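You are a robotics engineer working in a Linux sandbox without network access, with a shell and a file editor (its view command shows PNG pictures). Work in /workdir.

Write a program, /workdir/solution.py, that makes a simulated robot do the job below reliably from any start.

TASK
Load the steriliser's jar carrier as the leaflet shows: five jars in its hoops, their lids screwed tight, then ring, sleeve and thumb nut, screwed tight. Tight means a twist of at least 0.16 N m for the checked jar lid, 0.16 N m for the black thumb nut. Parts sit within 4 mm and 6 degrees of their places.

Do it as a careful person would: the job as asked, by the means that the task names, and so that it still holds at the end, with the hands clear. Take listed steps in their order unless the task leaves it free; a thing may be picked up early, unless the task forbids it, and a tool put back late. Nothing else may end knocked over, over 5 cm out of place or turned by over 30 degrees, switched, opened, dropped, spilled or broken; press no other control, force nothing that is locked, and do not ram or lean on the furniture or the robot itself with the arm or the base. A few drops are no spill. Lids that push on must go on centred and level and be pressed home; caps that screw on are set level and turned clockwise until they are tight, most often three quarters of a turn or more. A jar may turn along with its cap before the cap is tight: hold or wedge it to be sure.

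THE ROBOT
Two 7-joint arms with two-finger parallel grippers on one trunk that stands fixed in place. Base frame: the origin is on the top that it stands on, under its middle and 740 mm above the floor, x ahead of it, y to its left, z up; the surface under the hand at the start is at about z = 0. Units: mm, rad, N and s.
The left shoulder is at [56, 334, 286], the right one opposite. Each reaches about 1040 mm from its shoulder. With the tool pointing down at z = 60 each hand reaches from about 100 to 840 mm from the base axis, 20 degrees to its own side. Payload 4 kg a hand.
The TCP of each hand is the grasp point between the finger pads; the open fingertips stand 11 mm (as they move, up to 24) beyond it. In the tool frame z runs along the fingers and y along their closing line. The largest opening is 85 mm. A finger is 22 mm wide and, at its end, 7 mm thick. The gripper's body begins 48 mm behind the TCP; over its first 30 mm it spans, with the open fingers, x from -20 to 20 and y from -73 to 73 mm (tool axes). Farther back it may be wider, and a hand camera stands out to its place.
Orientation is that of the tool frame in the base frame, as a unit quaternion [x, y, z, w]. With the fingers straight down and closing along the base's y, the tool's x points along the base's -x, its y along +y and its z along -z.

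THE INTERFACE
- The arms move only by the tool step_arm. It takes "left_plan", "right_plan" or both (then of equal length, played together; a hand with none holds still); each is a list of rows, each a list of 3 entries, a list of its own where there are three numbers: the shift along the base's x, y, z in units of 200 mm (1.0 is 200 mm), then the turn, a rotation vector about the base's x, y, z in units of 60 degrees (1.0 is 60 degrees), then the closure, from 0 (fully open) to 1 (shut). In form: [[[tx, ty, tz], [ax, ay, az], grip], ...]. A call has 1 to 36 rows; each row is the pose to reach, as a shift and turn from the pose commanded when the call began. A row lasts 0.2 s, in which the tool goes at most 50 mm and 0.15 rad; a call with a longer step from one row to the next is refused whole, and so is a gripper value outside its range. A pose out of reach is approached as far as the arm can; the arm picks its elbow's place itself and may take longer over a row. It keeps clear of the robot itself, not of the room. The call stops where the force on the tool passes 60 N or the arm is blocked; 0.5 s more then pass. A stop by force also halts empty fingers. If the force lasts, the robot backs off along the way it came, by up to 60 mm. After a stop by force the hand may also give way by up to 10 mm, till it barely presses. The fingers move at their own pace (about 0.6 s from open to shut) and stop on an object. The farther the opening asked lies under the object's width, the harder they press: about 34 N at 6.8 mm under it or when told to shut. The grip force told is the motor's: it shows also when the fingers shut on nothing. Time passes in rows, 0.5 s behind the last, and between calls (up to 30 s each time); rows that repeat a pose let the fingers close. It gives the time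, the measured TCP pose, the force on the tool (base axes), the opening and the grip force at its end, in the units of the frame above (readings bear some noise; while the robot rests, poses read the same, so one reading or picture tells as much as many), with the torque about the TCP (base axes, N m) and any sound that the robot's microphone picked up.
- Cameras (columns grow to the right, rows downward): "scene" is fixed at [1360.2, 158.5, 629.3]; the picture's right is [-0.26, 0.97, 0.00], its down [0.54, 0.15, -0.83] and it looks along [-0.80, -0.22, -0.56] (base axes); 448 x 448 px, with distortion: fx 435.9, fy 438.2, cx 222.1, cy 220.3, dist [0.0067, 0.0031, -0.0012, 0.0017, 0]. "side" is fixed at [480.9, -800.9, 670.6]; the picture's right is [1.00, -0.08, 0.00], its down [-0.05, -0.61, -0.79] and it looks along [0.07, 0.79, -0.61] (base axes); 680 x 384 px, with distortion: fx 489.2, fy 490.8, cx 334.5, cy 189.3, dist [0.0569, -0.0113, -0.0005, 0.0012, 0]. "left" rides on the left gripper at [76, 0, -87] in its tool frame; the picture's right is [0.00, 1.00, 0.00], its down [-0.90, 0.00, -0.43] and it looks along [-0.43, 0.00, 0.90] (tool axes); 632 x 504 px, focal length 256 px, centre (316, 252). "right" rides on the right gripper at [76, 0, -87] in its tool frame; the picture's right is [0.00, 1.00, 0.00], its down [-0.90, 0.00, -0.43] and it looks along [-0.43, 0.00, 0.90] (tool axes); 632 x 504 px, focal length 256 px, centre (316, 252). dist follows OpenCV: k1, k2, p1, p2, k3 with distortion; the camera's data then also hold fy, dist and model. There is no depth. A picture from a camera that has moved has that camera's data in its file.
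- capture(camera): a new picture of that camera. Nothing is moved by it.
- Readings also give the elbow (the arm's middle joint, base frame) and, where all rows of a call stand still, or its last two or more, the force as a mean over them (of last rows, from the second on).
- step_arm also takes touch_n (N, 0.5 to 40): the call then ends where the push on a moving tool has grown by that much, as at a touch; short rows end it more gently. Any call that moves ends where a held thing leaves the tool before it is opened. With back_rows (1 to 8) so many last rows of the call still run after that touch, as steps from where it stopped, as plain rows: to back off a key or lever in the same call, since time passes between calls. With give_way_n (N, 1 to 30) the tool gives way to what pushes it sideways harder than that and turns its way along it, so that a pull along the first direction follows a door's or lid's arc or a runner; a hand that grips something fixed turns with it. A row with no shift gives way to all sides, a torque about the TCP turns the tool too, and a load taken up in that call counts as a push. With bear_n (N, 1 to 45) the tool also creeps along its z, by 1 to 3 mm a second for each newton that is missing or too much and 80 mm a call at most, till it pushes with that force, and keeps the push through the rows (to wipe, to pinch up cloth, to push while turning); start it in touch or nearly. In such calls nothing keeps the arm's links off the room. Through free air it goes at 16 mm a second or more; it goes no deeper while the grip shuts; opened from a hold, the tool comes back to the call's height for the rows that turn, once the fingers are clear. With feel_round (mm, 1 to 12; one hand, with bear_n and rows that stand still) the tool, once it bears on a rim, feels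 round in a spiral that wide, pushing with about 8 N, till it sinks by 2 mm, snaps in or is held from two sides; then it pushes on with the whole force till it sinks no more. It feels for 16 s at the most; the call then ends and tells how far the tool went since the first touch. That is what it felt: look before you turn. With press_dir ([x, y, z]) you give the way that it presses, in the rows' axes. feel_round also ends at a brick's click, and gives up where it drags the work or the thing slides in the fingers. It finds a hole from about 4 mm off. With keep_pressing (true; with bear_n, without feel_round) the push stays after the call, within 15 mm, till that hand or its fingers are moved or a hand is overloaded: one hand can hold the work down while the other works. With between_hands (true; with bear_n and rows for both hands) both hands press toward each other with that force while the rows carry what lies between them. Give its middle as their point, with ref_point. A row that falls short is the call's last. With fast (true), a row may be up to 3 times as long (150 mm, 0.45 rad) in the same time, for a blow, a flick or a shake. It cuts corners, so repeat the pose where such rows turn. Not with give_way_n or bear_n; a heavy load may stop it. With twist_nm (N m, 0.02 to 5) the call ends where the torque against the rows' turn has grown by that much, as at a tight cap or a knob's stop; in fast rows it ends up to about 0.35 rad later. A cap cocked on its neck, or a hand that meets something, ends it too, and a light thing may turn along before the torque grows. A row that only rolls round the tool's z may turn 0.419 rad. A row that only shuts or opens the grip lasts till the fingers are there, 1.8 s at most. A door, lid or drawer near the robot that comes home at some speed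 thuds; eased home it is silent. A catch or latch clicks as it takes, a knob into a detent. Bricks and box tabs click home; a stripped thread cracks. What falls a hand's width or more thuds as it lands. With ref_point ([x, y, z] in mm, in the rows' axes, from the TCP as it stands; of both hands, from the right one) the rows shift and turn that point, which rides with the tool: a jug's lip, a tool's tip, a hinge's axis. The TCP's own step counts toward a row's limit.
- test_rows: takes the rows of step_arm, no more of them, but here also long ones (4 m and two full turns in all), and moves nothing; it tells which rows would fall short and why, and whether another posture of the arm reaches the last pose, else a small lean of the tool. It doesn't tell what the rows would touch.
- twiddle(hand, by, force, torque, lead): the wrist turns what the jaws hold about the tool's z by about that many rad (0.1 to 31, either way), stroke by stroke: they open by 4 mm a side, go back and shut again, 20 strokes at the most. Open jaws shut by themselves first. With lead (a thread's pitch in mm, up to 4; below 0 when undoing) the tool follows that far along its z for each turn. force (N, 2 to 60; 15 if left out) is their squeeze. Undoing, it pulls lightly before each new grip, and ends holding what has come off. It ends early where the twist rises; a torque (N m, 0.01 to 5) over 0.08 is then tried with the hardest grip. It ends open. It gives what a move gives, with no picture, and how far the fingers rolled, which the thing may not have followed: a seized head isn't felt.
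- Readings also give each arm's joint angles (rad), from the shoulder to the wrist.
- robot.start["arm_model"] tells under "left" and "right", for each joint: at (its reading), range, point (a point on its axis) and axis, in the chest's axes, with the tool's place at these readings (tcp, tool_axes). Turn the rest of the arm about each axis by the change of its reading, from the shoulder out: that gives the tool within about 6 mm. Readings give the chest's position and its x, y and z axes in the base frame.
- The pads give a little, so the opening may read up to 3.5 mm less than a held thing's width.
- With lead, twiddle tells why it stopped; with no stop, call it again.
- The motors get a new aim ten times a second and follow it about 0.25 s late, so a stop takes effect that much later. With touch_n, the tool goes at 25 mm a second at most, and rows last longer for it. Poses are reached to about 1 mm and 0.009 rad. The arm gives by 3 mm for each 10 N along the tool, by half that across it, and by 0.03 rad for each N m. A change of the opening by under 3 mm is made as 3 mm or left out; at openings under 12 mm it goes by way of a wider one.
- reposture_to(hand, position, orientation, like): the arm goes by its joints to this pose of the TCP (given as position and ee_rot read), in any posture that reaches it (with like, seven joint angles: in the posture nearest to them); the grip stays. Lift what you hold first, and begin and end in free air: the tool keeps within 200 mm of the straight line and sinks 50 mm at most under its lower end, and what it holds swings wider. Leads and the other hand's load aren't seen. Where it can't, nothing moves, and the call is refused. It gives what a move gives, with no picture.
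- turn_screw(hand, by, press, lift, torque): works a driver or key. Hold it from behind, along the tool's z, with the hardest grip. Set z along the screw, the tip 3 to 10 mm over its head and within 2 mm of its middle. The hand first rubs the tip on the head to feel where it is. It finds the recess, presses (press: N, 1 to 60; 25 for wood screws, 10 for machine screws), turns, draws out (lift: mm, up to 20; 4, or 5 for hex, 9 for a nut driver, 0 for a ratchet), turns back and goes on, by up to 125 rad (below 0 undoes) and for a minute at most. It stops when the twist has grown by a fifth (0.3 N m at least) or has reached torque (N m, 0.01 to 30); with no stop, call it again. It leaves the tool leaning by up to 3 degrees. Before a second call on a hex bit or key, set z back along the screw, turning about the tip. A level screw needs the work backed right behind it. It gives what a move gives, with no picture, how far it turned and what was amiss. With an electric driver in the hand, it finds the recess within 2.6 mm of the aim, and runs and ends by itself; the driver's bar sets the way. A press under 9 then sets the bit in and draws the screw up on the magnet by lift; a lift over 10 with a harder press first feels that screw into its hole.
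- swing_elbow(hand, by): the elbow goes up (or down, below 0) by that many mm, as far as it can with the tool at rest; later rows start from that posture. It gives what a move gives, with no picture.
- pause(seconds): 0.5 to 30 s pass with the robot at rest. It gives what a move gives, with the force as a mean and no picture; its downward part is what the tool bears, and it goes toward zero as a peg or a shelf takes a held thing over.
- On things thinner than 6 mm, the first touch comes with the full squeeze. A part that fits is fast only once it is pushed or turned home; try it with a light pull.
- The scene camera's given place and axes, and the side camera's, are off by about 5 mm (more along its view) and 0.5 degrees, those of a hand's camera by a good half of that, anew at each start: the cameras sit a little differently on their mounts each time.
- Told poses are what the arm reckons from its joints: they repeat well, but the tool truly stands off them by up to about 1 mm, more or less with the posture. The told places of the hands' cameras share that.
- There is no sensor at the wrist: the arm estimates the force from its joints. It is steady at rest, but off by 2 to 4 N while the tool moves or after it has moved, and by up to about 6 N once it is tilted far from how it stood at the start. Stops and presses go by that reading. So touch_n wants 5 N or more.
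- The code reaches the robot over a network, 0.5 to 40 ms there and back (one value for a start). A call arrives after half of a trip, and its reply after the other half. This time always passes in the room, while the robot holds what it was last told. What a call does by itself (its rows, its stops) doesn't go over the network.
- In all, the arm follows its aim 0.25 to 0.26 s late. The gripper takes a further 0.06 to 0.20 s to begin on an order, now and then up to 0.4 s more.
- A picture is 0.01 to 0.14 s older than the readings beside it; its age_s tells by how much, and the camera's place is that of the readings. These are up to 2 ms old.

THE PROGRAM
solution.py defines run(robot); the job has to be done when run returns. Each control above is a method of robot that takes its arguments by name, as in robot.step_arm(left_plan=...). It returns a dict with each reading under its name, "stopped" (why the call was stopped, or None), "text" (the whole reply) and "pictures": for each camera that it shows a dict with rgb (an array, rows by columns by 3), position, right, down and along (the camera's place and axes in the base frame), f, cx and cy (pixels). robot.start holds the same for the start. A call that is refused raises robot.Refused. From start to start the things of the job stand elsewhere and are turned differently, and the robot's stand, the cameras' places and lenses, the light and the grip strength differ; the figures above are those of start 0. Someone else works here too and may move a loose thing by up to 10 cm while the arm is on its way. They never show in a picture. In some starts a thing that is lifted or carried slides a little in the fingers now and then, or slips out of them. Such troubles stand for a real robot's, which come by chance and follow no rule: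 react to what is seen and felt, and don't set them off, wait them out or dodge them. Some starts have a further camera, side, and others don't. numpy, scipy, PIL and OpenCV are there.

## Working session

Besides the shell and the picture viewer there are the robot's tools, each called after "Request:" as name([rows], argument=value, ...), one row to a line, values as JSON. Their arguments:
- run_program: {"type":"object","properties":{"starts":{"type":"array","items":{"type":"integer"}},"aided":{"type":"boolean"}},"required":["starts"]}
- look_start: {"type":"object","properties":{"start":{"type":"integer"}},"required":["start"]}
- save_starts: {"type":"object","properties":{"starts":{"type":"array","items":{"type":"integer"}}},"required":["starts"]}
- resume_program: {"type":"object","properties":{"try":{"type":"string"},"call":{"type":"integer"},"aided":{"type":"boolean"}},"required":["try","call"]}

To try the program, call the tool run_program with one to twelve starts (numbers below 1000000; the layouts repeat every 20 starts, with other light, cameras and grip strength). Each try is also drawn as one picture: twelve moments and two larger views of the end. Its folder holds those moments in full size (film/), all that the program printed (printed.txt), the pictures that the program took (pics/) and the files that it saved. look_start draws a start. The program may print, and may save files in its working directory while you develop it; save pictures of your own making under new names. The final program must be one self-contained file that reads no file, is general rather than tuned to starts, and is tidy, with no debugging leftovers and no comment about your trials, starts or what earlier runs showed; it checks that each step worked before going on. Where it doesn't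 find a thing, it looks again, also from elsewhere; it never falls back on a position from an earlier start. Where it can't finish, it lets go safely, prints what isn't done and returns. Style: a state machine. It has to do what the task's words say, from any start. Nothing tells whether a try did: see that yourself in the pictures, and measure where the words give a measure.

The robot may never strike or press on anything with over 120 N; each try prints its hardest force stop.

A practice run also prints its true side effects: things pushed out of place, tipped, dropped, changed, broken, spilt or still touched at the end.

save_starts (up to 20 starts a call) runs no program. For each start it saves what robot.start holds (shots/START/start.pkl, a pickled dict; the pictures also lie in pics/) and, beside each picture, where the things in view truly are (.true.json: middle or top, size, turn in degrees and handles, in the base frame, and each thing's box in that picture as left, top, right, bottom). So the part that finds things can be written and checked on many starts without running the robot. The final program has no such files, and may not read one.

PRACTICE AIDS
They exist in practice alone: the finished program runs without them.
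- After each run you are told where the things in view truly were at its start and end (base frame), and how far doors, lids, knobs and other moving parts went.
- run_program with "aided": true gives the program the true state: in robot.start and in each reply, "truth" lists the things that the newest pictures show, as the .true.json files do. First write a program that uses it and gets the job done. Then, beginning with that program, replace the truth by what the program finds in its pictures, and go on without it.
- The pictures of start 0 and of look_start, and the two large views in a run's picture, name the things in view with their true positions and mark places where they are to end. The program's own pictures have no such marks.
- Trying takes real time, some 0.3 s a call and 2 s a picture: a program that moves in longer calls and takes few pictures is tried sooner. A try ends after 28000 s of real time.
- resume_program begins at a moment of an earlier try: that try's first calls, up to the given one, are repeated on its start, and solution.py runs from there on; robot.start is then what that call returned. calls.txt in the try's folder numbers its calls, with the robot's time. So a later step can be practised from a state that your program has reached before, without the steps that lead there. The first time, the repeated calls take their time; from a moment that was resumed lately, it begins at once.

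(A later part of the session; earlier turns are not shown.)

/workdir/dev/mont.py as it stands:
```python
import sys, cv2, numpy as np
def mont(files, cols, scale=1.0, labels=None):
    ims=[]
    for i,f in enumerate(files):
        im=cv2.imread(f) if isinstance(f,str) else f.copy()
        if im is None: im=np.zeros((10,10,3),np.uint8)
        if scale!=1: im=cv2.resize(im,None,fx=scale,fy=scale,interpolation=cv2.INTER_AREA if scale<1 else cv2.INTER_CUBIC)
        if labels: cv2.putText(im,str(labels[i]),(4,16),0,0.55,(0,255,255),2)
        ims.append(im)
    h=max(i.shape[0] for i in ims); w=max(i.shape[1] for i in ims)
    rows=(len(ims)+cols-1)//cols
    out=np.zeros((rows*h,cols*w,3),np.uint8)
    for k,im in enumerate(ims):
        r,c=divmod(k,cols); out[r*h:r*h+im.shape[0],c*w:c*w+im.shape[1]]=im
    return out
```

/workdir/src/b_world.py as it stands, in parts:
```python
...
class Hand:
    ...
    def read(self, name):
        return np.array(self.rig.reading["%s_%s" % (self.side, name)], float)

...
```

```bash
cd /workdir; cat src/b_world.py; cat dev/log.py dev/common.py dev/sl.sh
```

```text
# ---------------------------------------------------------------- the things and the room they take

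SIZES = {"jar": (27.0, 66.0), "lid": (26.0, 10.5), "ring": (73.2, 22.0), "sleeve": (10.0, 40.0), "nut": (16.0, 17.0)}
COUNTS = {"jar": 5, "lid": 5, "ring": 1, "sleeve": 1, "nut": 1}
HUB_RADIUS, RING_THICKNESS = 11.0, 3.0
BOARD_TOP, BOARD_HALF = 12.0, vec(345, 170)
PLATE_TOP, PLATE_RADIUS = 20.0, 103.0
HOOP_TOP, HOOP_CIRCLE = 48.0, 66.0
POST_TOP, POST_RADIUS = 171.0, 4.0
LEAFLET_SIZE = vec(420, 193, 265)
FIFTH = 2 * np.pi / 5


class Trouble(Exception):
    """A step did not work out."""


class Thing:
    """A round part: its middle, its axis (foot to top) and its turn about the vertical."""

    def __init__(self, kind, centre, axis=UP, spin=0.0):
        self.kind, self.centre, self.axis, self.spin = kind, np.array(centre, float), unit(axis), spin
        self.radius, self.height = SIZES[kind]
        self.fitted = False

    def __repr__(self):
        return "%s at (%.1f, %.1f, %.1f), tilted %.0f deg" % (self.kind, *self.centre, math.degrees(self.tilt))

    @property
    def tilt(self):
        return angle_between(self.axis, UP)

    @property
    def top(self):
        return self.centre + self.axis * self.height / 2

    @property
    def foot(self):
        return self.centre - self.axis * self.height / 2

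    @property
    def grip_width(self):
        return 2 * (HUB_RADIUS if self.kind == "ring" else self.radius)

    def moved(self, R, shift):
        spin = bearing(R @ swing(UP, self.axis) @ heading(self.spin))
        return Thing(self.kind, R @ self.centre + shift, R @ self.axis, spin)

    def adopt(self, other):
        self.centre, self.axis, self.spin = other.centre, other.axis, other.spin

    def cylinders(self):
        if self.kind != "ring":
            return [(self.centre, self.axis, self.radius, self.height / 2)]
        return [(self.centre, self.axis, HUB_RADIUS, self.height / 2),
                (self.foot + self.axis * RING_THICKNESS / 2, self.axis, self.radius, RING_THICKNESS / 2)]

    def shell(self):
        """Points on the outside, for clearance checks."""
        rims = [circle(c + a * h * end, a, r, 12 if r < 40 else 30)
                for c, a, r, h in self.cylinders() for end in ((-1, 0, 1) if h > 10 else (-1, 1))]
        return np.vstack(rims + [self.foot[None]])


def circle(centre, axis, radius, count):
    u, v = across(axis)
    t = np.arange(count)[:, None] * 2 * np.pi / count
    return centre + radius * (np.cos(t) * u + np.sin(t) * v)


class Flat:
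    """The place and turn of something that stands level: carrier, board or leaflet."""

    def __init__(self, x, y, yaw):
        self.centre, self.yaw = vec(x, y, 0), float(yaw)

    def __repr__(self):
        return "(%.1f, %.1f), turned %.1f deg" % (*self.centre[:2], math.degrees(self.yaw))

    def to_base(self, local):
        return np.asarray(local) @ rot(self.yaw * UP).T + self.centre

    def to_local(self, points):
        return (np.asarray(points) - self.centre) @ rot(self.yaw * UP)


def box_distance(local, half):
    d = np.abs(local) - half
    return np.linalg.norm(np.maximum(d, 0), axis=-1) + np.minimum(d.max(-1), 0)


class World:
    """What is known of the table."""

    def __init__(self):
        self.things = []
        self.carrier = self.board = self.leaflet = None
        self.pegs = []

    def of(self, kind, fitted=None):
        return [t for t in self.things if t.kind == kind and fitted in (None, t.fitted)]

    def hoop(self, index):
        return self.carrier.centre + HOOP_CIRCLE * heading(self.carrier.yaw + index * FIFTH)

    def within_board(self, p):
        """How far a place lies inside the board's edge; below zero outside."""
        return -float(box_distance(self.board.to_local(p)[:2], BOARD_HALF))

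    def floor(self, p):
        return BOARD_TOP if self.within_board(p) > 0 else 0.0

    def distance(self, points, skip=()):
        """Distance of points from the nearest thing; skip may name things, "floor" and "carrier"."""
        shapes = [(vec(-90, 0, 330), unit(vec(-0.3, 0, 1)), 75, 400), (vec(0, 0, 45), UP, 75, 45)]
        shapes += [c for t in self.things if t not in skip for c in t.cylinders()]
        shapes += [(at_height(peg, 19), UP, 5, 7) for peg in self.pegs]
        if self.carrier is not None and "carrier" not in skip:
            shapes += [(at_height(self.carrier.centre, HOOP_TOP / 2), UP, PLATE_RADIUS, HOOP_TOP / 2),
                       (at_height(self.carrier.centre, POST_TOP / 2), UP, POST_RADIUS, POST_TOP / 2)]
        centres, axes, radii, halves = (np.array(column) for column in zip(*shapes))
        flat = points.reshape(-1, 3)
        along = flat @ axes.T - (centres * axes).sum(1)
        square = (flat ** 2).sum(1)[:, None] - 2 * flat @ centres.T + (centres ** 2).sum(1)
        side, end = np.sqrt(np.maximum(square - along ** 2, 0)) - radii, np.abs(along) - halves
        d = np.where((side > 0) & (end > 0), np.sqrt(side ** 2 + end ** 2), np.maximum(side, end)).min(1)
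        if "floor" not in skip:
            d = np.minimum(d, flat[:, 2])
            if self.board is not None:
                d = np.minimum(d, box_distance(self.board.to_local(flat), vec(*BOARD_HALF, BOARD_TOP)))
        return np.minimum(d, self.leaflet_distance(flat)).reshape(points.shape[:-1])

    def leaflet_distance(self, points):
        """The leaflet leans back towards its +y; until it is found it may be anywhere."""
        _, depth, height = LEAFLET_SIZE
        if self.leaflet is None:
            return points[:, 2] - height + 10
        local = self.leaflet.to_local(points) - UP * height / 2
        face = local @ unit(vec(0, -height, depth))
        return np.maximum(box_distance(local, LEAFLET_SIZE / 2), face) - 6


# ---------------------------------------------------------------- the arms

FULL_OPENING = 85.0


def fingertip(opening):
    """How far the fingertips stand beyond the TCP."""
    return float(np.interp(opening, [0, 20, 32, 52, 60, 72, 85], [24, 24, 23.3, 20.5, 18.7, 15.4, 11]))


def hand_spheres(opening):
    """Spheres (x, y, z, radius) in the tool frame that cover the gripper."""
    y, tip, shut = opening / 2, fingertip(opening), 1 - opening / FULL_OPENING
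    half = [(x, y + out, tip - back, 0) for x in (-11, 0, 11)
            for out, back in ((0, 0), (7, 0), (0, 12), (12, 10), (0, 25), (13, 24), (0, 38), (14, 38))]
    outer = np.linspace(vec(y + 24, tip - 54), vec(62 - 7 * shut ** 2, -88 + 23 * shut), 4)
    inner = np.linspace(vec(y + 8, tip - 48), vec(13, -82), 4)
    half += [(x, a, b, 10) for x in (-8, 8) for a, b in np.vstack([outer, inner])]
    half += [(0, 10, -66, 18), (0, 28, -82, 20), (-42, 4, -92, 15), (-42, 4, -110, 15), (58, 24, -153, 25)]
    half += [(27 * math.cos(a), 27 * math.sin(a), -108, 13) for a in np.radians([22, 67, 112, 157])]
    middle = [(82, 0, -99, 20), (52, 0, -114, 11), (58, 0, -153, 25)]
    middle += [(0, 0, z, 41) for z in (-135, -170, -205, -240, -275)]
    return np.vstack([half, np.array(half) * vec(1, -1, 1, 1), middle])


def link_spheres(points):
    """Centres and radii of spheres that cover the links, from the foot to the wrist."""
    shoulder, elbow, wrist = points[:, 1], points[:, 3], points[:, 5]
    foot = points[:, 0] * vec(1, 1, 0)
    centres = [foot + UP * z for z in (25, 70, 115, 160, 205)] + [shoulder]
    centres += [shoulder + (elbow - shoulder) * k / 7 for k in range(1, 8)]
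    centres += [elbow + (wrist - elbow) * k / 6 for k in range(1, 7)]
    radii = vec(58, 58, 56, 56, 62, 80, 70, 60, 54, 54, 58, 66, 76, 64, 54, 48, 48, 52, 60)
    return np.stack(centres, axis=1), radii


def between(start, end, count):
    """Evenly spaced poses after start, up to end."""
    turn = rotvec(end[1] @ start[1].T)
    return [(start[0] + (end[0] - start[0]) * k / count, rot(turn * k / count) @ start[1])
            for k in range(1, count + 1)]


def steps_between(start, end, shift, turn):
    return int(max(norm(end[0] - start[0]) / shift, norm(rotvec(end[1] @ start[1].T)) / turn)) + 1


class Rig:
    """The robot with its newest reading."""

    def __init__(self, robot, world):
        self.robot, self.world, self.reading = robot, world, robot.start
        self.hands = [Hand(self, "left"), Hand(self, "right")]

    def call(self, name, **arguments):
        try:
            reply = getattr(self.robot, name)(**arguments)
        except self.robot.Refused as refusal:
            raise Trouble("%s was refused: %s" % (name, refusal))
        self.reading = {**self.reading, **reply}
        return reply


class Hand:
    """One arm: where it can go without touching anything, and moving it there."""

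    def __init__(self, rig, side):
        self.rig, self.world, self.side = rig, rig.world, side
        self.chain = Chain(rig.reading["arm_model"][side], np.array(rig.reading["chest position"]))
        self.aim, self.asked = self.pose, self.opening
        self.load = self.held = None
        self.random = np.random.default_rng(0)

    def read(self, name):
        return np.array(self.rig.reading["%s_%s" % (self.side, name)], float)

    @property
    def pose(self):
        return self.read("position"), Rotation.from_quat(self.read("ee_rot")).as_matrix()

    @property
    def joints(self):
        return self.read("joint angles")

    @property
    def opening(self):
        return float(self.read("gripper_width"))

    @property
    def other(self):
        return next(hand for hand in self.rig.hands if hand is not self)

    def spheres(self, q, opening=None):
        p, R, points, _ = self.chain.forward(q)
        hand = hand_spheres(self.opening if opening is None else opening)
        links, radii = link_spheres(points)
        return p[:, None] + hand[:, :3] @ R.transpose(0, 2, 1), hand[:, 3], links, radii

    def hand_room(self, pose, opening, skip=()):
        hand = hand_spheres(opening)
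        return float((self.world.distance(pose[0] + hand[:, :3] @ pose[1].T, skip) - hand[:, 3]).min())

    def link_room(self, q, other=True):
        """Room between the arm's links and the things, and between the arm and the robot itself."""
        hand, hand_radii, links, radii = self.spheres(q)
        room = (self.world.distance(links[:, 6:]) - radii[6:]).min(1)
        big = hand_radii >= 15
        moving, moving_radii = np.hstack([links[:, 6:], hand[:, big]]), np.r_[radii[6:], hand_radii[big]]
        own = np.linalg.norm(moving[:, 11:, None] - links[:, None, :8], axis=-1) - moving_radii[11:, None] - radii[:8]
        theirs, their_radii, their_links, their_link_radii = self.other.spheres(self.other.joints)
        fixed = np.vstack([their_links[0], theirs[0, big]]) if other else their_links[0, :6]
        fixed_radii = np.r_[their_link_radii, their_radii[big]][:len(fixed)]
        apart = np.linalg.norm(moving[:, :, None] - fixed, axis=-1) - moving_radii[:, None] - fixed_radii
        return np.minimum(room, np.minimum(own.min((1, 2)) + 10, apart.min((1, 2)) - (25 if other else -10)))

    def travel_room(self, q):
        """Room of the whole arm with its load; the links count as needing 10 mm more."""
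        p, R, _, _ = self.chain.forward(q)
        hand = hand_spheres(self.opening)
        if self.load is not None:
            hand = np.vstack([hand, np.pad(self.held.shell(), ((0, 0), (0, 1)))])
        points = p[:, None] + hand[:, :3] @ R.transpose(0, 2, 1)
        room = (self.world.distance(points, [self.load]) - hand[:, 3]).min(1)
        return np.minimum(room, self.link_room(q) - 10)

    def follow(self, q, poses, other=False):
        """Of postures at the first pose, those that get along straight lines through the others."""
        start = q = q[self.link_room(q, other) > 15] if len(q) else q
        slack = self.chain.slack(q)
        for a, b in zip(poses, poses[1:]):
            for p, R in between(a, b, steps_between(a, b, 60, 0.5)):
                if not len(q):
                    break
                q, good = self.chain.refine(q, p, R)
                good &= (self.chain.slack(q) > 0.1) & (q[:, 3] > 0.3) & (self.link_room(q, other) > 15)
                start, q, slack = start[good], q[good], np.minimum(slack, self.chain.slack(q))[good]
        return start, slack

    def posture_for(self, poses, origin=None):
        """The best posture from which to go through these poses, and its cost; None where there is none."""
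        q, slack = self.follow(self.chain.postures(*poses[0]), poses)
        if not len(q):
            return None, math.inf
        origin = self.joints if origin is None else origin
        change = np.abs(q - origin)
        cost = (change.max(1) + 0.15 * change.sum(1) + 0.8 * np.abs(q[:, 2]) + 6 * np.maximum(0.3 - slack, 0)
                + 3 * np.maximum(0.7 - q[:, 3], 0) + np.maximum(50 - self.link_room(q, False), 0) / 25)
        return q[cost.argmin()], float(cost.min())

    def line(self, p=None, R=None, opening=None, pace=45.0, turn=0.14, dwell=0, **stops):
        """Goes straight to a pose; tells whether the call was stopped on the way."""
        goal = (self.aim[0] if p is None else np.array(p, float), self.aim[1] if R is None else R)
        self.asked = self.asked if opening is None else float(np.clip(opening, 0, FULL_OPENING))
        count = min(steps_between(self.aim, goal, pace, turn), 36 - dwell)
        rows = [[((q - self.aim[0]) / 200).tolist(), (rotvec(S @ self.aim[1].T) / (np.pi / 3)).tolist(),
                 float(np.clip(1 - self.asked / FULL_OPENING, 0, 1))]
                for q, S in between(self.aim, goal, count) + [goal] * dwell]
        stopped = self.rig.call("step_arm", **{self.side + "_plan": rows}, **stops)["stopped"]
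        missed = norm(self.pose[0] - goal[0]) > 3 or norm(rotvec(self.pose[1] @ goal[1].T)) > 0.04
        self.aim = self.pose if stopped or missed or "bear_n" in stops else goal
        if not stops and (stopped or missed):
            raise Trouble("the %s hand did not get where it was sent (%s)" % (self.side, stopped))
        return bool(stopped)

    def set_opening(self, opening):
        self.line(opening=opening, dwell=1)

    def trim(self, p, R, within=0.35):
        """Repeats small moves until the measured pose is the wanted one."""
        self.line(p, R)
        for _ in range(4):
            at, axes = self.pose
            if gap(at, p) < within and norm(rotvec(R @ axes.T)) < 0.008:
                break
            self.line(self.aim[0] + 0.8 * (p - at), rot(0.8 * rotvec(R @ axes.T)) @ self.aim[1])
        self.aim = (np.array(p, float), R)

    def free_between(self, a, b, room):
        count = int(np.abs(b - a).max() / 0.12 + np.abs(b - a)[:4].max() / 0.03) + 2
        q = np.linspace(a, b, count)
        moved = np.linalg.norm(self.chain.forward(q)[0][:, None] - room[0], axis=-1)
        needed = np.minimum(18, (room[1] + 0.15 * moved).min(1))
        return all((self.travel_room(q[i::4]) >= needed[i::4]).all() for i in range(min(4, count)))

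    def raised(self, q, lift):
        """A posture like q with the hand higher, or as much of that as the arm allows."""
        p, R, _, _ = self.chain.forward(q)
        up, good = self.chain.refine(q, p[0] + UP * lift, R[0], 14)
        if good[0] and self.chain.slack(up)[0] > 0.08 and up[0, 3] > 0.25:
            return up[0]
        return q - vec(0, np.sign(q[1]) * lift / max(gap(p[0], self.chain.shoulder), 300), 0, 0, 0, 0, 0)

    def route(self, goal):
        """Postures to pass on a free way to the goal posture."""
        start = self.joints
        ends = np.array([start, goal])
        room = (self.chain.forward(ends)[0], self.travel_room(ends) - 1)
        if room[1][1] < 0:
            return None

        def shortened(way):
            if not all(self.free_between(a, b, room) for a, b in zip(way, way[1:]) if a is not b):
                return None
            kept = [way[0]]
            for here, after in zip(way[1:], way[2:]):
                if not self.free_between(kept[-1], after, room):
                    kept.append(here)
            return kept[1:] + [goal]

        if self.free_between(start, goal, room):
            return [goal]
        heights = room[0][:, 2]
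        for level in sorted(set(heights.max() + vec(0, 45, 100)) | {240, 300, 370, 440}):
            tops = [self.raised(q, level - z) if level > z + 10 else q for q, z in zip((start, goal), heights)]
            way = shortened([start, *tops, goal])
            if way:
                return way
        for _ in range(120):
            tops = [self.raised(q, self.random.uniform(20, 300)) for q in (start, goal)]
            middle = (tops[0] + tops[1]) / 2 + self.random.normal(size=7) * vec(0.4, 0.3, 0.4, 0.3, 0.3, 0.3, 0.6)
            if self.chain.slack(middle) > 0.1 and middle[3] > 0.3 and self.travel_room(middle)[0] > 25:
                way = shortened([start, tops[0], middle, tops[1], goal])
                if way:
                    return way
        return None

    def travel(self, goal):
        """Goes to a posture through free air, in pieces short enough to be followed as planned."""
        way = self.route(goal)
        if way is None:
            raise Trouble("the %s arm has no free way" % self.side)
        for q in way:
            start = self.joints
            if np.abs(q - start).max() < 0.01:
                continue
            for piece in np.linspace(start, q, self.pieces(start, q) + 1)[1:]:
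                p, R, _, _ = self.chain.forward(piece)
                stopped = self.rig.call("reposture_to", hand=self.side, position=p[0].tolist(), like=piece.tolist(),
                                        orientation=Rotation.from_matrix(R[0]).as_quat().tolist())["stopped"]
                self.aim = (p[0], R[0])
                if stopped or norm(self.pose[0] - p[0]) > 4:
                    self.aim = self.pose
                    raise Trouble("the %s arm was held up on its way (%s)" % (self.side, stopped))

    def pieces(self, a, b):
        for count in range(1, 6):
            path = self.chain.forward(np.linspace(a, b, 8 * count + 1))[0]
            parts = [path[8 * i:8 * i + 9] for i in range(count)]
            if all(np.linalg.norm(part - np.linspace(part[0], part[-1], 9), axis=1).max() < 130
                   and part[:, 2].min() > min(part[0, 2], part[-1, 2]) - 30 for part in parts):
                return count
        return 6

    def go(self, poses):
        """Goes to the first of these poses in a posture from which the others can be reached."""
        q, _ = self.posture_for(poses)
        if q is None:
            raise Trouble("the %s hand cannot reach there" % self.side)
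        self.travel(q)

import time as _time, os as _os
np.set_printoptions(precision=2,suppress=True,linewidth=250)
_T0=_time.time()
def LOG(*a):
    with open('log.txt','a') as f: print('%5.0f'%(_time.time()-_T0),*a,file=f)
_call=Rig.call
def _logged(self,name,**kw):
    try: r=_call(self,name,**kw)
    except Trouble as e:
        LOG('   REFUSED',name,e); raise
    h=kw.get('hand') or ('left' if 'left_plan' in kw else 'right' if 'right_plan' in kw else None)
    if h:
        R=Rotation.from_quat(r[h+'_ee_rot']).as_matrix()
        ex=[l[:170] for l in r['text'].split('\n') if not l.startswith(('left_','right_','time','chest')) and 'allow' not in l]
        LOG('   #%d'%self.robot._n,name[:4],h[0],'t%.0f'%r['time'],r[h+'_position'],'yaw %.0f tilt %.1f'%(np.degrees(bearing(-R[:,0])),np.degrees(angle_between(R[:,2],-UP))),'Fz',r[h+'_wrist_force'][2],'Tz',r[h+'_torque'][2],'w',r[h+'_gripper_width'],r[h+'_gripper_force'],{k:v for k,v in kw.items() if k not in ('hand','position','like','orientation','left_plan','right_plan')} or '',*ex)
    else: LOG('   #%d'%self.robot._n,name,kw)
    return r
Rig.call=_logged
import sys,json,glob,pickle,os,time
sys.path.insert(0,'/workdir/dev')
from mont import mont
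import cv2, numpy as np
np.set_printoptions(precision=2,suppress=True,linewidth=170)
def loadpic(path):
    path=path.replace('.png','')
    d=json.load(open(path+'.json')); d['rgb']=cv2.imread(path+'.png')[:,:,::-1].copy()
    for k in ('position','right','down','along'): d[k]=np.array(d[k])
    return d
def proj(d,P):
    X=(np.asarray(P,float)-d['position'])@np.array([d['right'],d['down'],d['along']]).T
    return X[...,:2]/X[...,2:]*d['f']+[d['cx'],d['cy']]
def rectify(d,o,u,v,hu,hv,res):
    a=np.arange(-hu,hu+1e-6,res);b=np.arange(-hv,hv+1e-6,res)
    P=np.array(o,float)+a[None,:,None]*np.array(u)+b[:,None,None]*np.array(v)
    m=proj(d,P).astype(np.float32)
    return cv2.remap(d['rgb'][:,:,::-1].copy(),m[...,0],m[...,1],cv2.INTER_CUBIC)
def grid(im,hu,hv,res,step=10):
    im=im.copy();o=im.copy()
    for a in np.arange(-(hu//step)*step,hu+1,step):
        x=int(round((a+hu)/res));cv2.line(im,(x,0),(x,im.shape[0]),(0,255,0) if a%(5*step) else (0,255,255),1)
    for a in np.arange(-(hv//step)*step,hv+1,step):
        x=int(round((a+hv)/res));cv2.line(im,(0,x),(im.shape[1],x),(0,255,0) if a%(5*step) else (0,255,255),1)
    return cv2.addWeighted(im,0.3,o,0.7,0)
gam=lambda a,g=0.6:(255*(a/255.)**g).astype(np.uint8)
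#!/bin/bash
d=runs/$(ls /workdir/runs | tail -1); [ -n "$2" ] && d=runs/$2
grep -v "capture" /workdir/$d/log.txt | grep -E "$1" | sed "s/'bear_n'/b/; s/'twist_nm'/tw/; s/'touch_n'/tn/; s/step //; s/\.0,/,/g; s/\.0\]/]/g; s/the force on the tool changed by.*/touch/; s/  */ /g; s/stopped in row/STOP/; s/(.* hand)//"
```

```bash
cd /workdir; cat dev/x4.py; cat dev/mont.py; cat shots/0/pics/000_scene.true.json | head -c 2500; cat shots/0/pics/000_right.json
```

```text
KN={'small rillettes jar':'jar','checked jar lid':'lid','clamping ring':'ring','wooden sleeve':'sleeve','black thumb nut':'nut'}
def truth_world(T):
    w=World()
    for t in T:
        if t['name'] in KN: w.things.append(Thing(KN[t['name']],t['centre']))
        f=Flat(*t['centre'][:2],np.radians(t['yaw']))
        if t['name']=='leaflet': w.leaflet=f
        if t['name']=='jar board': w.board=f
        if t['name']=='jar carrier': f.yaw+=np.pi/2; w.carrier=f
    return w
def run(robot):
    w=truth_world(robot.start['truth']); w.carrier.centre=vec(463.1,-10.5,0)
    rig=Rig(robot,w); L,H=rig.hands
    def T(name,p,cam='right'):
        r=rig.call('capture',camera=cam)
        out=[min([t for t in r['truth'] if n in t['name']],key=lambda t:gap(t['centre'],p)) for n in name]
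        LOG([(t['name'][-7:],t['centre'],t['yaw'],t['tilt'],t['foot_top_z']) for t in out]); return out
    def pick(H,t,z,yaw,w0):
        H.go([(at_height(t.centre,z+70),tool(yaw)),(at_height(t.centre,z),tool(yaw))]); H.set_opening(w0)
        H.trim(at_height(t.centre,z+30),tool(yaw)); H.line(at_height(t.centre,z)); H.set_opening(0)
        H.load=t; H.held=t.moved(H.pose[1].T,-H.pose[1].T@H.pose[0]); H.line(at_height(t.centre,z+70))
    near=lambda k,p:min(w.of(k),key=lambda t:gap(t.centre,p))
    for n,(jp,lp,k,press) in enumerate((((488,-219),(555,-159),2,20),((357,-207),(631,-111),1,12))):
        jar=near('jar',jp); pick(H,jar,75,1.7,75)
        for rep in range(2):
            P=w.hoop(k); yaw=bearing(w.carrier.centre-P)
            if k==1: yaw+=np.pi
            H.go([(at_height(P,150),tool(yaw)),(at_height(P,75),tool(yaw))])
            c=T(['carr'],P)[0]; w.carrier=Flat(*c['centre'][:2],np.radians(c['yaw']+90))
        P=w.hoop(k)
        H.trim(at_height(P,120),tool(yaw))
        H.line(at_height(P,72),pace=5,touch_n=6); H.set_opening(68); H.line(at_height(P,150)); H.load=None
        jar.centre=vec(*T(['rill'],P)[0]['centre']); P=jar.centre
        lid=near('lid',lp); pick(H,lid,34.5,1.7,64)
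        H.go([(at_height(P,150),tool(yaw+0.7)),(at_height(P,95),tool(yaw+0.7)),(at_height(P,95),tool(yaw-0.7))]);T(['lid','rill'],P); H.trim(at_height(P,115),tool(yaw+0.7))
        H.line(at_height(P,90),pace=3,touch_n=5); T(['lid','rill'],P)
        for s in range(8):
            st=H.line(at_height(P,H.aim[0][2]),tool(yaw-0.7),turn=0.12,bear_n=press,twist_nm=0.45)
            z=H.pose[0][2]
            T(['lid','rill','carr'],P)
            H.set_opening(60); H.aim=(H.aim[0]-UP*(1+0.35*press),H.aim[1]); H.line(at_height(P,z),tool(yaw+0.7),turn=0.4,twist_nm=(0.1,0.15,0.2,0.25)[s%4]); H.aim=H.pose;H.line(at_height(P,z),tool(yaw+0.7),turn=0.4); H.set_opening(0)
        H.set_opening(64); H.line(at_height(P,160)); H.load=None; lid.centre=at_height(P,82); T(['lid','rill'],P)
import sys, cv2, numpy as np
def mont(files, cols, scale=1.0, labels=None):
    ims=[]
    for i,f in enumerate(files):
        im=cv2.imread(f) if isinstance(f,str) else f.copy()
        if im is None: im=np.zeros((10,10,3),np.uint8)
        if scale!=1: im=cv2.resize(im,None,fx=scale,fy=scale,interpolation=cv2.INTER_AREA if scale<1 else cv2.INTER_CUBIC)
        if labels: cv2.putText(im,str(labels[i]),(4,16),0,0.55,(0,255,255),2)
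        ims.append(im)
    h=max(i.shape[0] for i in ims); w=max(i.shape[1] for i in ims)
    rows=(len(ims)+cols-1)//cols
    out=np.zeros((rows*h,cols*w,3),np.uint8)
    for k,im in enumerate(ims):
        r,c=divmod(k,cols); out[r*h:r*h+im.shape[0],c*w:c*w+im.shape[1]]=im
    return out
{"time_s": 0.0, "things": [{"name": "jar carrier", "centre": [463.0, -11.0, 92.0], "size": [206.0, 206.0, 159.0], "yaw": 45.0, "tilt": 0, "foot_top_z": [12.0, 171.0], "box": [210, 160, 292, 240]}, {"name": "small rillettes jar", "centre": [308.0, -127.0, 45.0], "size": [54.0, 54.0, 66.0], "yaw": 91.0, "tilt": 0, "foot_top_z": [12.0, 78.0], "box": [213, 158, 233, 186]}, {"name": "small rillettes jar", "centre": [258.0, -248.0, 45.0], "size": [54.0, 54.0, 66.0], "yaw": -28.0, "tilt": 0, "foot_top_z": [12.0, 78.0], "box": [179, 145, 198, 169]}, {"name": "small rillettes jar", "centre": [488.0, -219.0, 45.0], "size": [54.0, 54.0, 66.0], "yaw": 45.0, "tilt": 0, "foot_top_z": [12.0, 78.0], "box": [158, 184, 180, 215]}, {"name": "small rillettes jar", "centre": [329.0, -309.0, 45.0], "size": [54.0, 54.0, 66.0], "yaw": -168.0, "tilt": 0, "foot_top_z": [12.0, 78.0], "box": [150, 153, 171, 180]}, {"name": "small rillettes jar", "centre": [357.0, -207.0, 45.0], "size": [54.0, 54.0, 66.0], "yaw": 15.0, "tilt": 0, "foot_top_z": [12.0, 78.0], "box": [180, 162, 200, 191]}, {"name": "clamping ring", "centre": [567.0, 196.0, 23.0], "size": [146.0, 147.0, 22.0], "yaw": 42.0, "tilt": 0, "foot_top_z": [12.0, 34.0], "box": [297, 235, 365, 278]}, {"name": "wooden sleeve", "centre": [865.0, 90.0, 20.0], "size": [20.0, 20.0, 40.0], "yaw": 64.0, "tilt": 0, "foot_top_z": [0.0, 40.0], "box": [252, 334, 264, 358]}, {"name": "checked jar lid", "centre": [555.0, -159.0, 17.0], "size": [52.0, 52.0, 10.0], "yaw": 45.0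, "tilt": 0, "foot_top_z": [12.0, 23.0], "box": [172, 219, 194, 235]}, {"name": "checked jar lid", "centre": [631.0, -111.0, 17.0], "size": [52.0, 52.0, 10.0], "yaw": -144.0, "tilt": 0, "foot_top_z": [12.0, 23.0], "box": [180, 240, 203, 258]}, {"name": "checked jar lid", "centre": [685.0, 77.0, 17.0], "size": [52.0, 52.0, 10.0], "yaw": -48.0, "tilt": 0, "foot_top_z": [12.0, 23.0], "box": [256, 269, 282, 289]}, {"name": "checked jar lid", "centre": [761.0, -11.0, 15.0], "size": [52.0, 52.0, 10.0], "yaw": -89.0, "tilt": 24, "foot_top_z": [-5.0, 35.0], "box": [206, 284, 232, 309]}, {"name": "checked jar lid", "centre": [787.0, 316.0, 5.0], "size": [52.0, 52.0, 10.0], "yaw": -33.0, "tilt": 0, "foot_top_z": [0.0, 11.0], "box": [373, 332, 405, 359]}, {"name": "black thumb nut", "centre": [705.0, 252.0, 11.0], "size": [32.0, 32.0, 17.0], "yaw": -80.0, "tilt": 24, "foot_top_z": [-5.0, 28.0], "box": [346, 295, 364, 312]}, {"name": "leaflet", "centre": [275.0, 186.0, 133.0], "size": [{"position": [366.2, -123.8, 370.3], "right": [-0.0, 1.0, -0.0], "down": [0.9021, 0.0, 0.4317], "along": [0.4317, -0.0, -0.9021], "f": 256.2, "cx": 316.0, "cy": 252.0, "age_s": 0.095}
```

View /workdir/shots/0/pics/000_side.png

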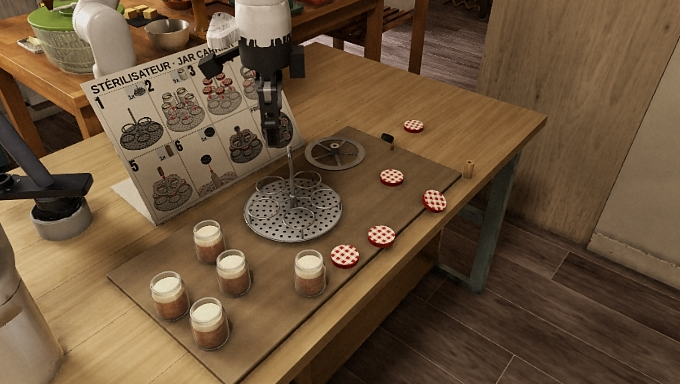

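View /workdir/shots/0/pics/000_scene.png

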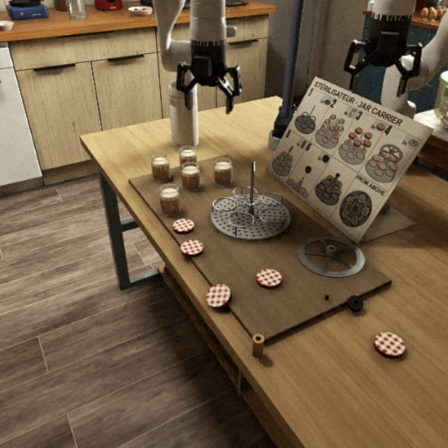

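```bash
cd /workdir; cat > dev/truth.py <<'E'
import json,glob,numpy as np
KN={'small rillettes jar':'jar','checked jar lid':'lid','clamping ring':'ring','wooden sleeve':'sleeve','black thumb nut':'nut','jar carrier':'carrier','leaflet':'leaflet','jar board':'board'}
def truth(s):
    out=[]
    for f in sorted(glob.glob('/workdir/shots/%d/pics/*.true.json'%s)):
        for t in json.load(open(f))['things']:
            k=KN.get(t['name'],t['name'])
            if not any(o['k']==k and o['centre']==t['centre'] for o in out): t['k']=k; out.append(t)
    return out
E
python3 - <<'E'
import sys; sys.path.insert(0,'/workdir/dev')
from truth import *
for s in range(20):
    T=truth(s); line='%2d '%s
    for k in ('board','leaflet','carrier','jar','lid','ring','sleeve','nut'):
        line+=k[0:2].upper()+':'+' '.join('%d,%d%s'%(*t['centre'][:2],('/y%d'%t['yaw'] if k in('board','leaflet') else '')+('/T%d'%t['tilt'] if t['tilt'] else '')) for t in T if t['k']==k)+' '
    print(line, [t['k'] for t in T if t['k'] not in KN.values()])
E
python3 - <<'E'
exec(open('/workdir/dev/common.py').read())
cv2.imwrite('/workdir/v/m.png',mont(['/workdir/shots/%d/pics/000_scene.png'%s for s in range(20)],5,0.8,list(range(20))))
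E
```

```text
 0 BO:488,-35/y45 LE:275,186/y42 CA:463,-11 JA:308,-127 258,-248 488,-219 329,-309 357,-207 LI:555,-159 631,-111 685,77 761,-11/T24 787,316 RI:567,196 SL:865,90 NU:705,252/T24  []
 1 BO:559,35/y45 LE:308,216/y50 CA:534,60 JA:383,-267 639,-74 583,-131 334,-170 467,-120 LI:366,-83 686,-28 762,23 856,80/T21 752,425 RI:704,181 SL:923,128/T90 NU:857,294  []
 2 BO:532,-45/y91 LE:211,17/y82 CA:497,-46 JA:501,-232 698,-251 687,-343 541,-355 672,-166 LI:650,-72 665,3 664,88 662,173 685,346 RI:527,161 SL:451,264 NU:614,359  []
 3 BO:527,-2/y44 LE:324,233/y40 CA:502,23 JA:412,-325 456,-231 524,-186 339,-238 408,-130 LI:592,-127 678,-84 714,-8 751,75 826,137 RI:640,185 SL:731,328 NU:857,235  []
 4 BO:488,-35/y45 LE:242,193/y44 CA:463,-11 JA:331,-325 413,-284 489,-201 274,-228 281,-128 LI:555,-159 615,-99 681,-66 752,8 680,308 RI:633,110 SL:779,206 NU:795,96  []
 5 BO:456,-72/y46 LE:247,192/y52 CA:431,-47 JA:314,-392 398,-316 356,-232 253,-162 246,-332 LI:554,-203 584,-134 643,-73 703,-13 762,48 RI:600,75 SL:677,218 NU:819,110  []
 6 BO:520,-130/y90 LE:185,-43/y94 CA:485,-130 JA:676,-428 650,-345 650,-260 571,-453 565,-305 LI:669,-187 480,-310 655,0 655,85 562,231/T17 RI:505,102 SL:669,261 NU:492,247  []
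 7 BO:488,-35/y45 LE:266,196/y44 CA:463,-10 JA:343,-364 267,-211 505,-215 312,-135 412,-249 LI:555,-159 615,-99 675,-39 528,168 668,248 RI:633,110 SL:761,223 NU:813,169  []
 8 BO:488,-35/y45 LE:323,213/y45 CA:463,-10 JA:245,-208 287,-395/T90 526,-233 270,-303 397,-229 LI:319,-112 615,-99 698,-50 792,58 821,143/T17 RI:633,110 SL:764,256 NU:686,245  []
 9 BO:530,-78/y135 LE:281,-245/y135 CA:506,-103 JA:602,-262 735,-173 796,-119 770,-285 837,-195 LI:654,-11 617,64 567,136/T23 474,170 414,230 RI:305,64 SL:250,166 NU:354,289  []
10 BO:488,-35/y45 LE:286,215/y46 CA:463,-10 JA:394,-362 359,-269 214,-329/T90 294,-138 514,-225 LI:555,-159 615,-99 712,-62/T22 762,28 839,246 RI:611,148 SL:753,236/T90 NU:675,261  []
11 BO:488,-35/y45 LE:252,195/y43 CA:463,-11 JA:318,-216 250,-264 488,-219 291,-132 410,-294 LI:555,-159 615,-99 736,-42/T20 780,32 716,315 RI:633,110 SL:745,246 NU:817,140/T21  []
12 BO:520,-130/y90 LE:208,-2/y96 CA:485,-130 JA:580,-457 650,-345 678,-254 478,-415 528,-314 LI:672,-170 697,-75/T23 655,0 622,94 612,301 RI:450,139 SL:609,236 NU:682,197  []
13 BO:520,-30/y90 LE:190,10/y93 CA:485,-30 JA:614,-341 649,-230 566,-198 513,-299 468,-202 LI:698,-143/T22 679,23 655,100 655,185 678,265 RI:520,176 SL:548,306 NU:450,298  []
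14 BO:488,-35/y45 LE:259,225/y53 CA:463,-10 JA:290,-154 316,-313 354,-384 267,-258 356,-107 LI:555,-159 615,-99 692,-65 735,22 695,321 RI:633,110 SL:771,194 NU:842,188  []
15 BO:522,-123/y90 LE:221,-43/y89 CA:487,-123 JA:590,-361 677,-294 552,-287 461,-337 489,-424 LI:695,-149/T28 695,-44/T27 396,91 660,77 461,281 RI:521,83 SL:693,254 NU:614,202  []
16 BO:488,-35/y45 LE:293,232/y45 CA:463,-10 JA:258,-370/T90 469,-290 318,-108 297,-212 395,-159 LI:555,-159 583,-92 691,108 735,22 756,303 RI:598,223 SL:798,179 NU:823,84  []
17 BO:523,0/y45 LE:253,207/y58 CA:522,23 JA:310,-120 457,-298 523,-184 304,-349/T90 397,-177 LI:590,-124 656,-76 716,-20 771,57 871,224 RI:669,146 SL:800,253 NU:739,306  []
18 BO:453,0/y45 LE:212,181/y42 CA:428,25 JA:244,-362/T90 304,-78 279,-201 172,-291/T90 444,-215 LI:520,-124 580,-63 640,-3 728,37 760,117 RI:619,173 SL:718,251 NU:800,166  []
19 BO:488,-35/y45 LE:250,206/y35 CA:463,-10 JA:299,-326 442,-298 488,-219 296,-202 330,-88 LI:555,-159 615,-99 700,-74/T22 670,26 854,88/T16 RI:564,186 SL:805,211 NU:745,248  []
```

View /workdir/v/m.png

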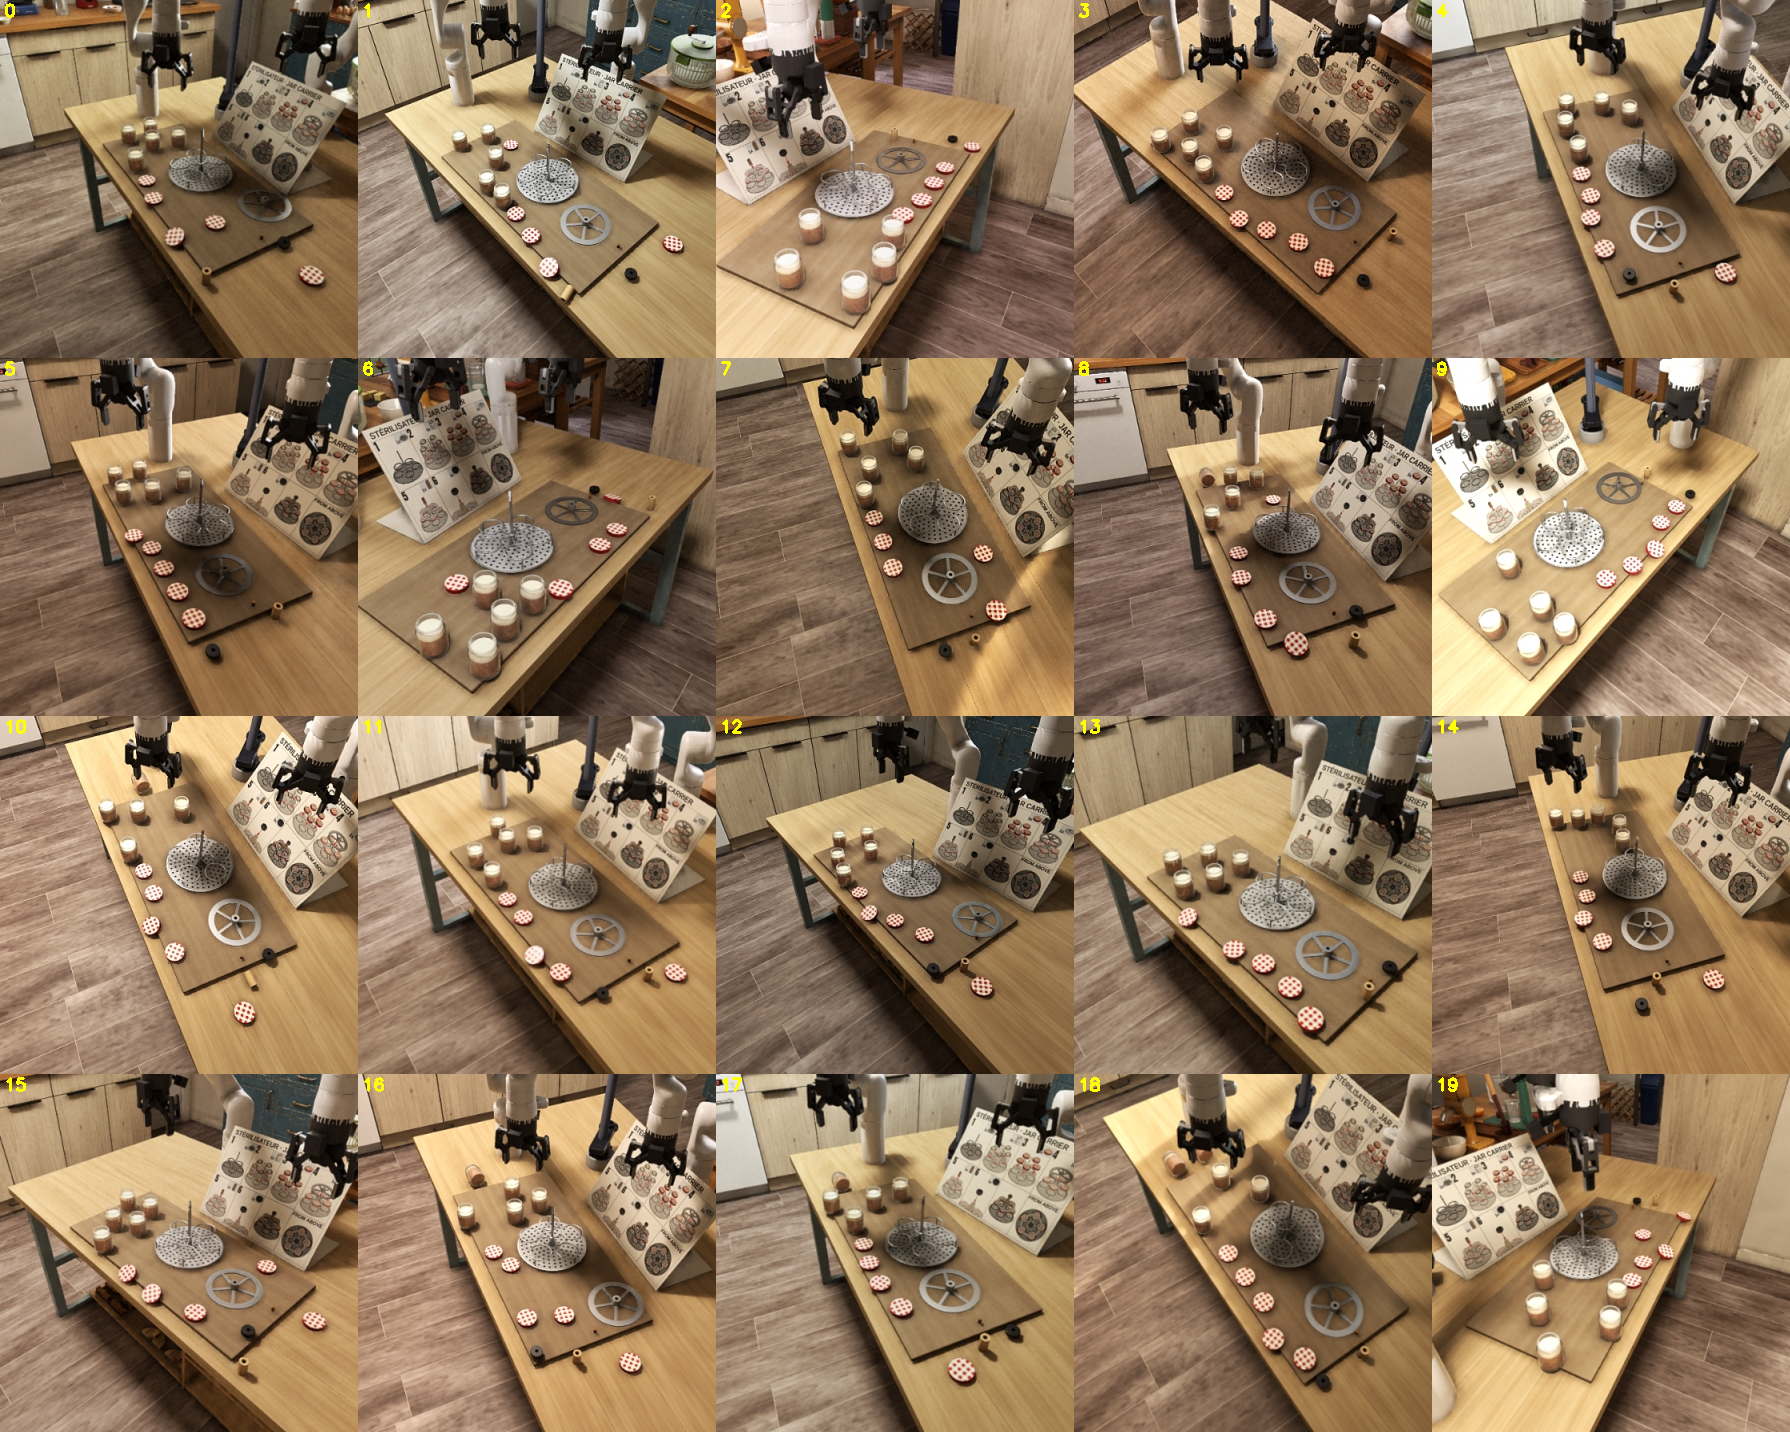

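```bash
cd /workdir; python3 - <<'E'
exec(open('/workdir/dev/common.py').read())
f=lambda r,n:glob.glob('/workdir/runs/%s_start0/pics/%s*.png'%(r,n))[0]
cv2.imwrite('/workdir/v/m.png',mont([f('003','026'),f('003','037'),f('003','044'),f('006','012'),f('006','023'),f('006','032')],3))
E
```

```text
(no output)
```

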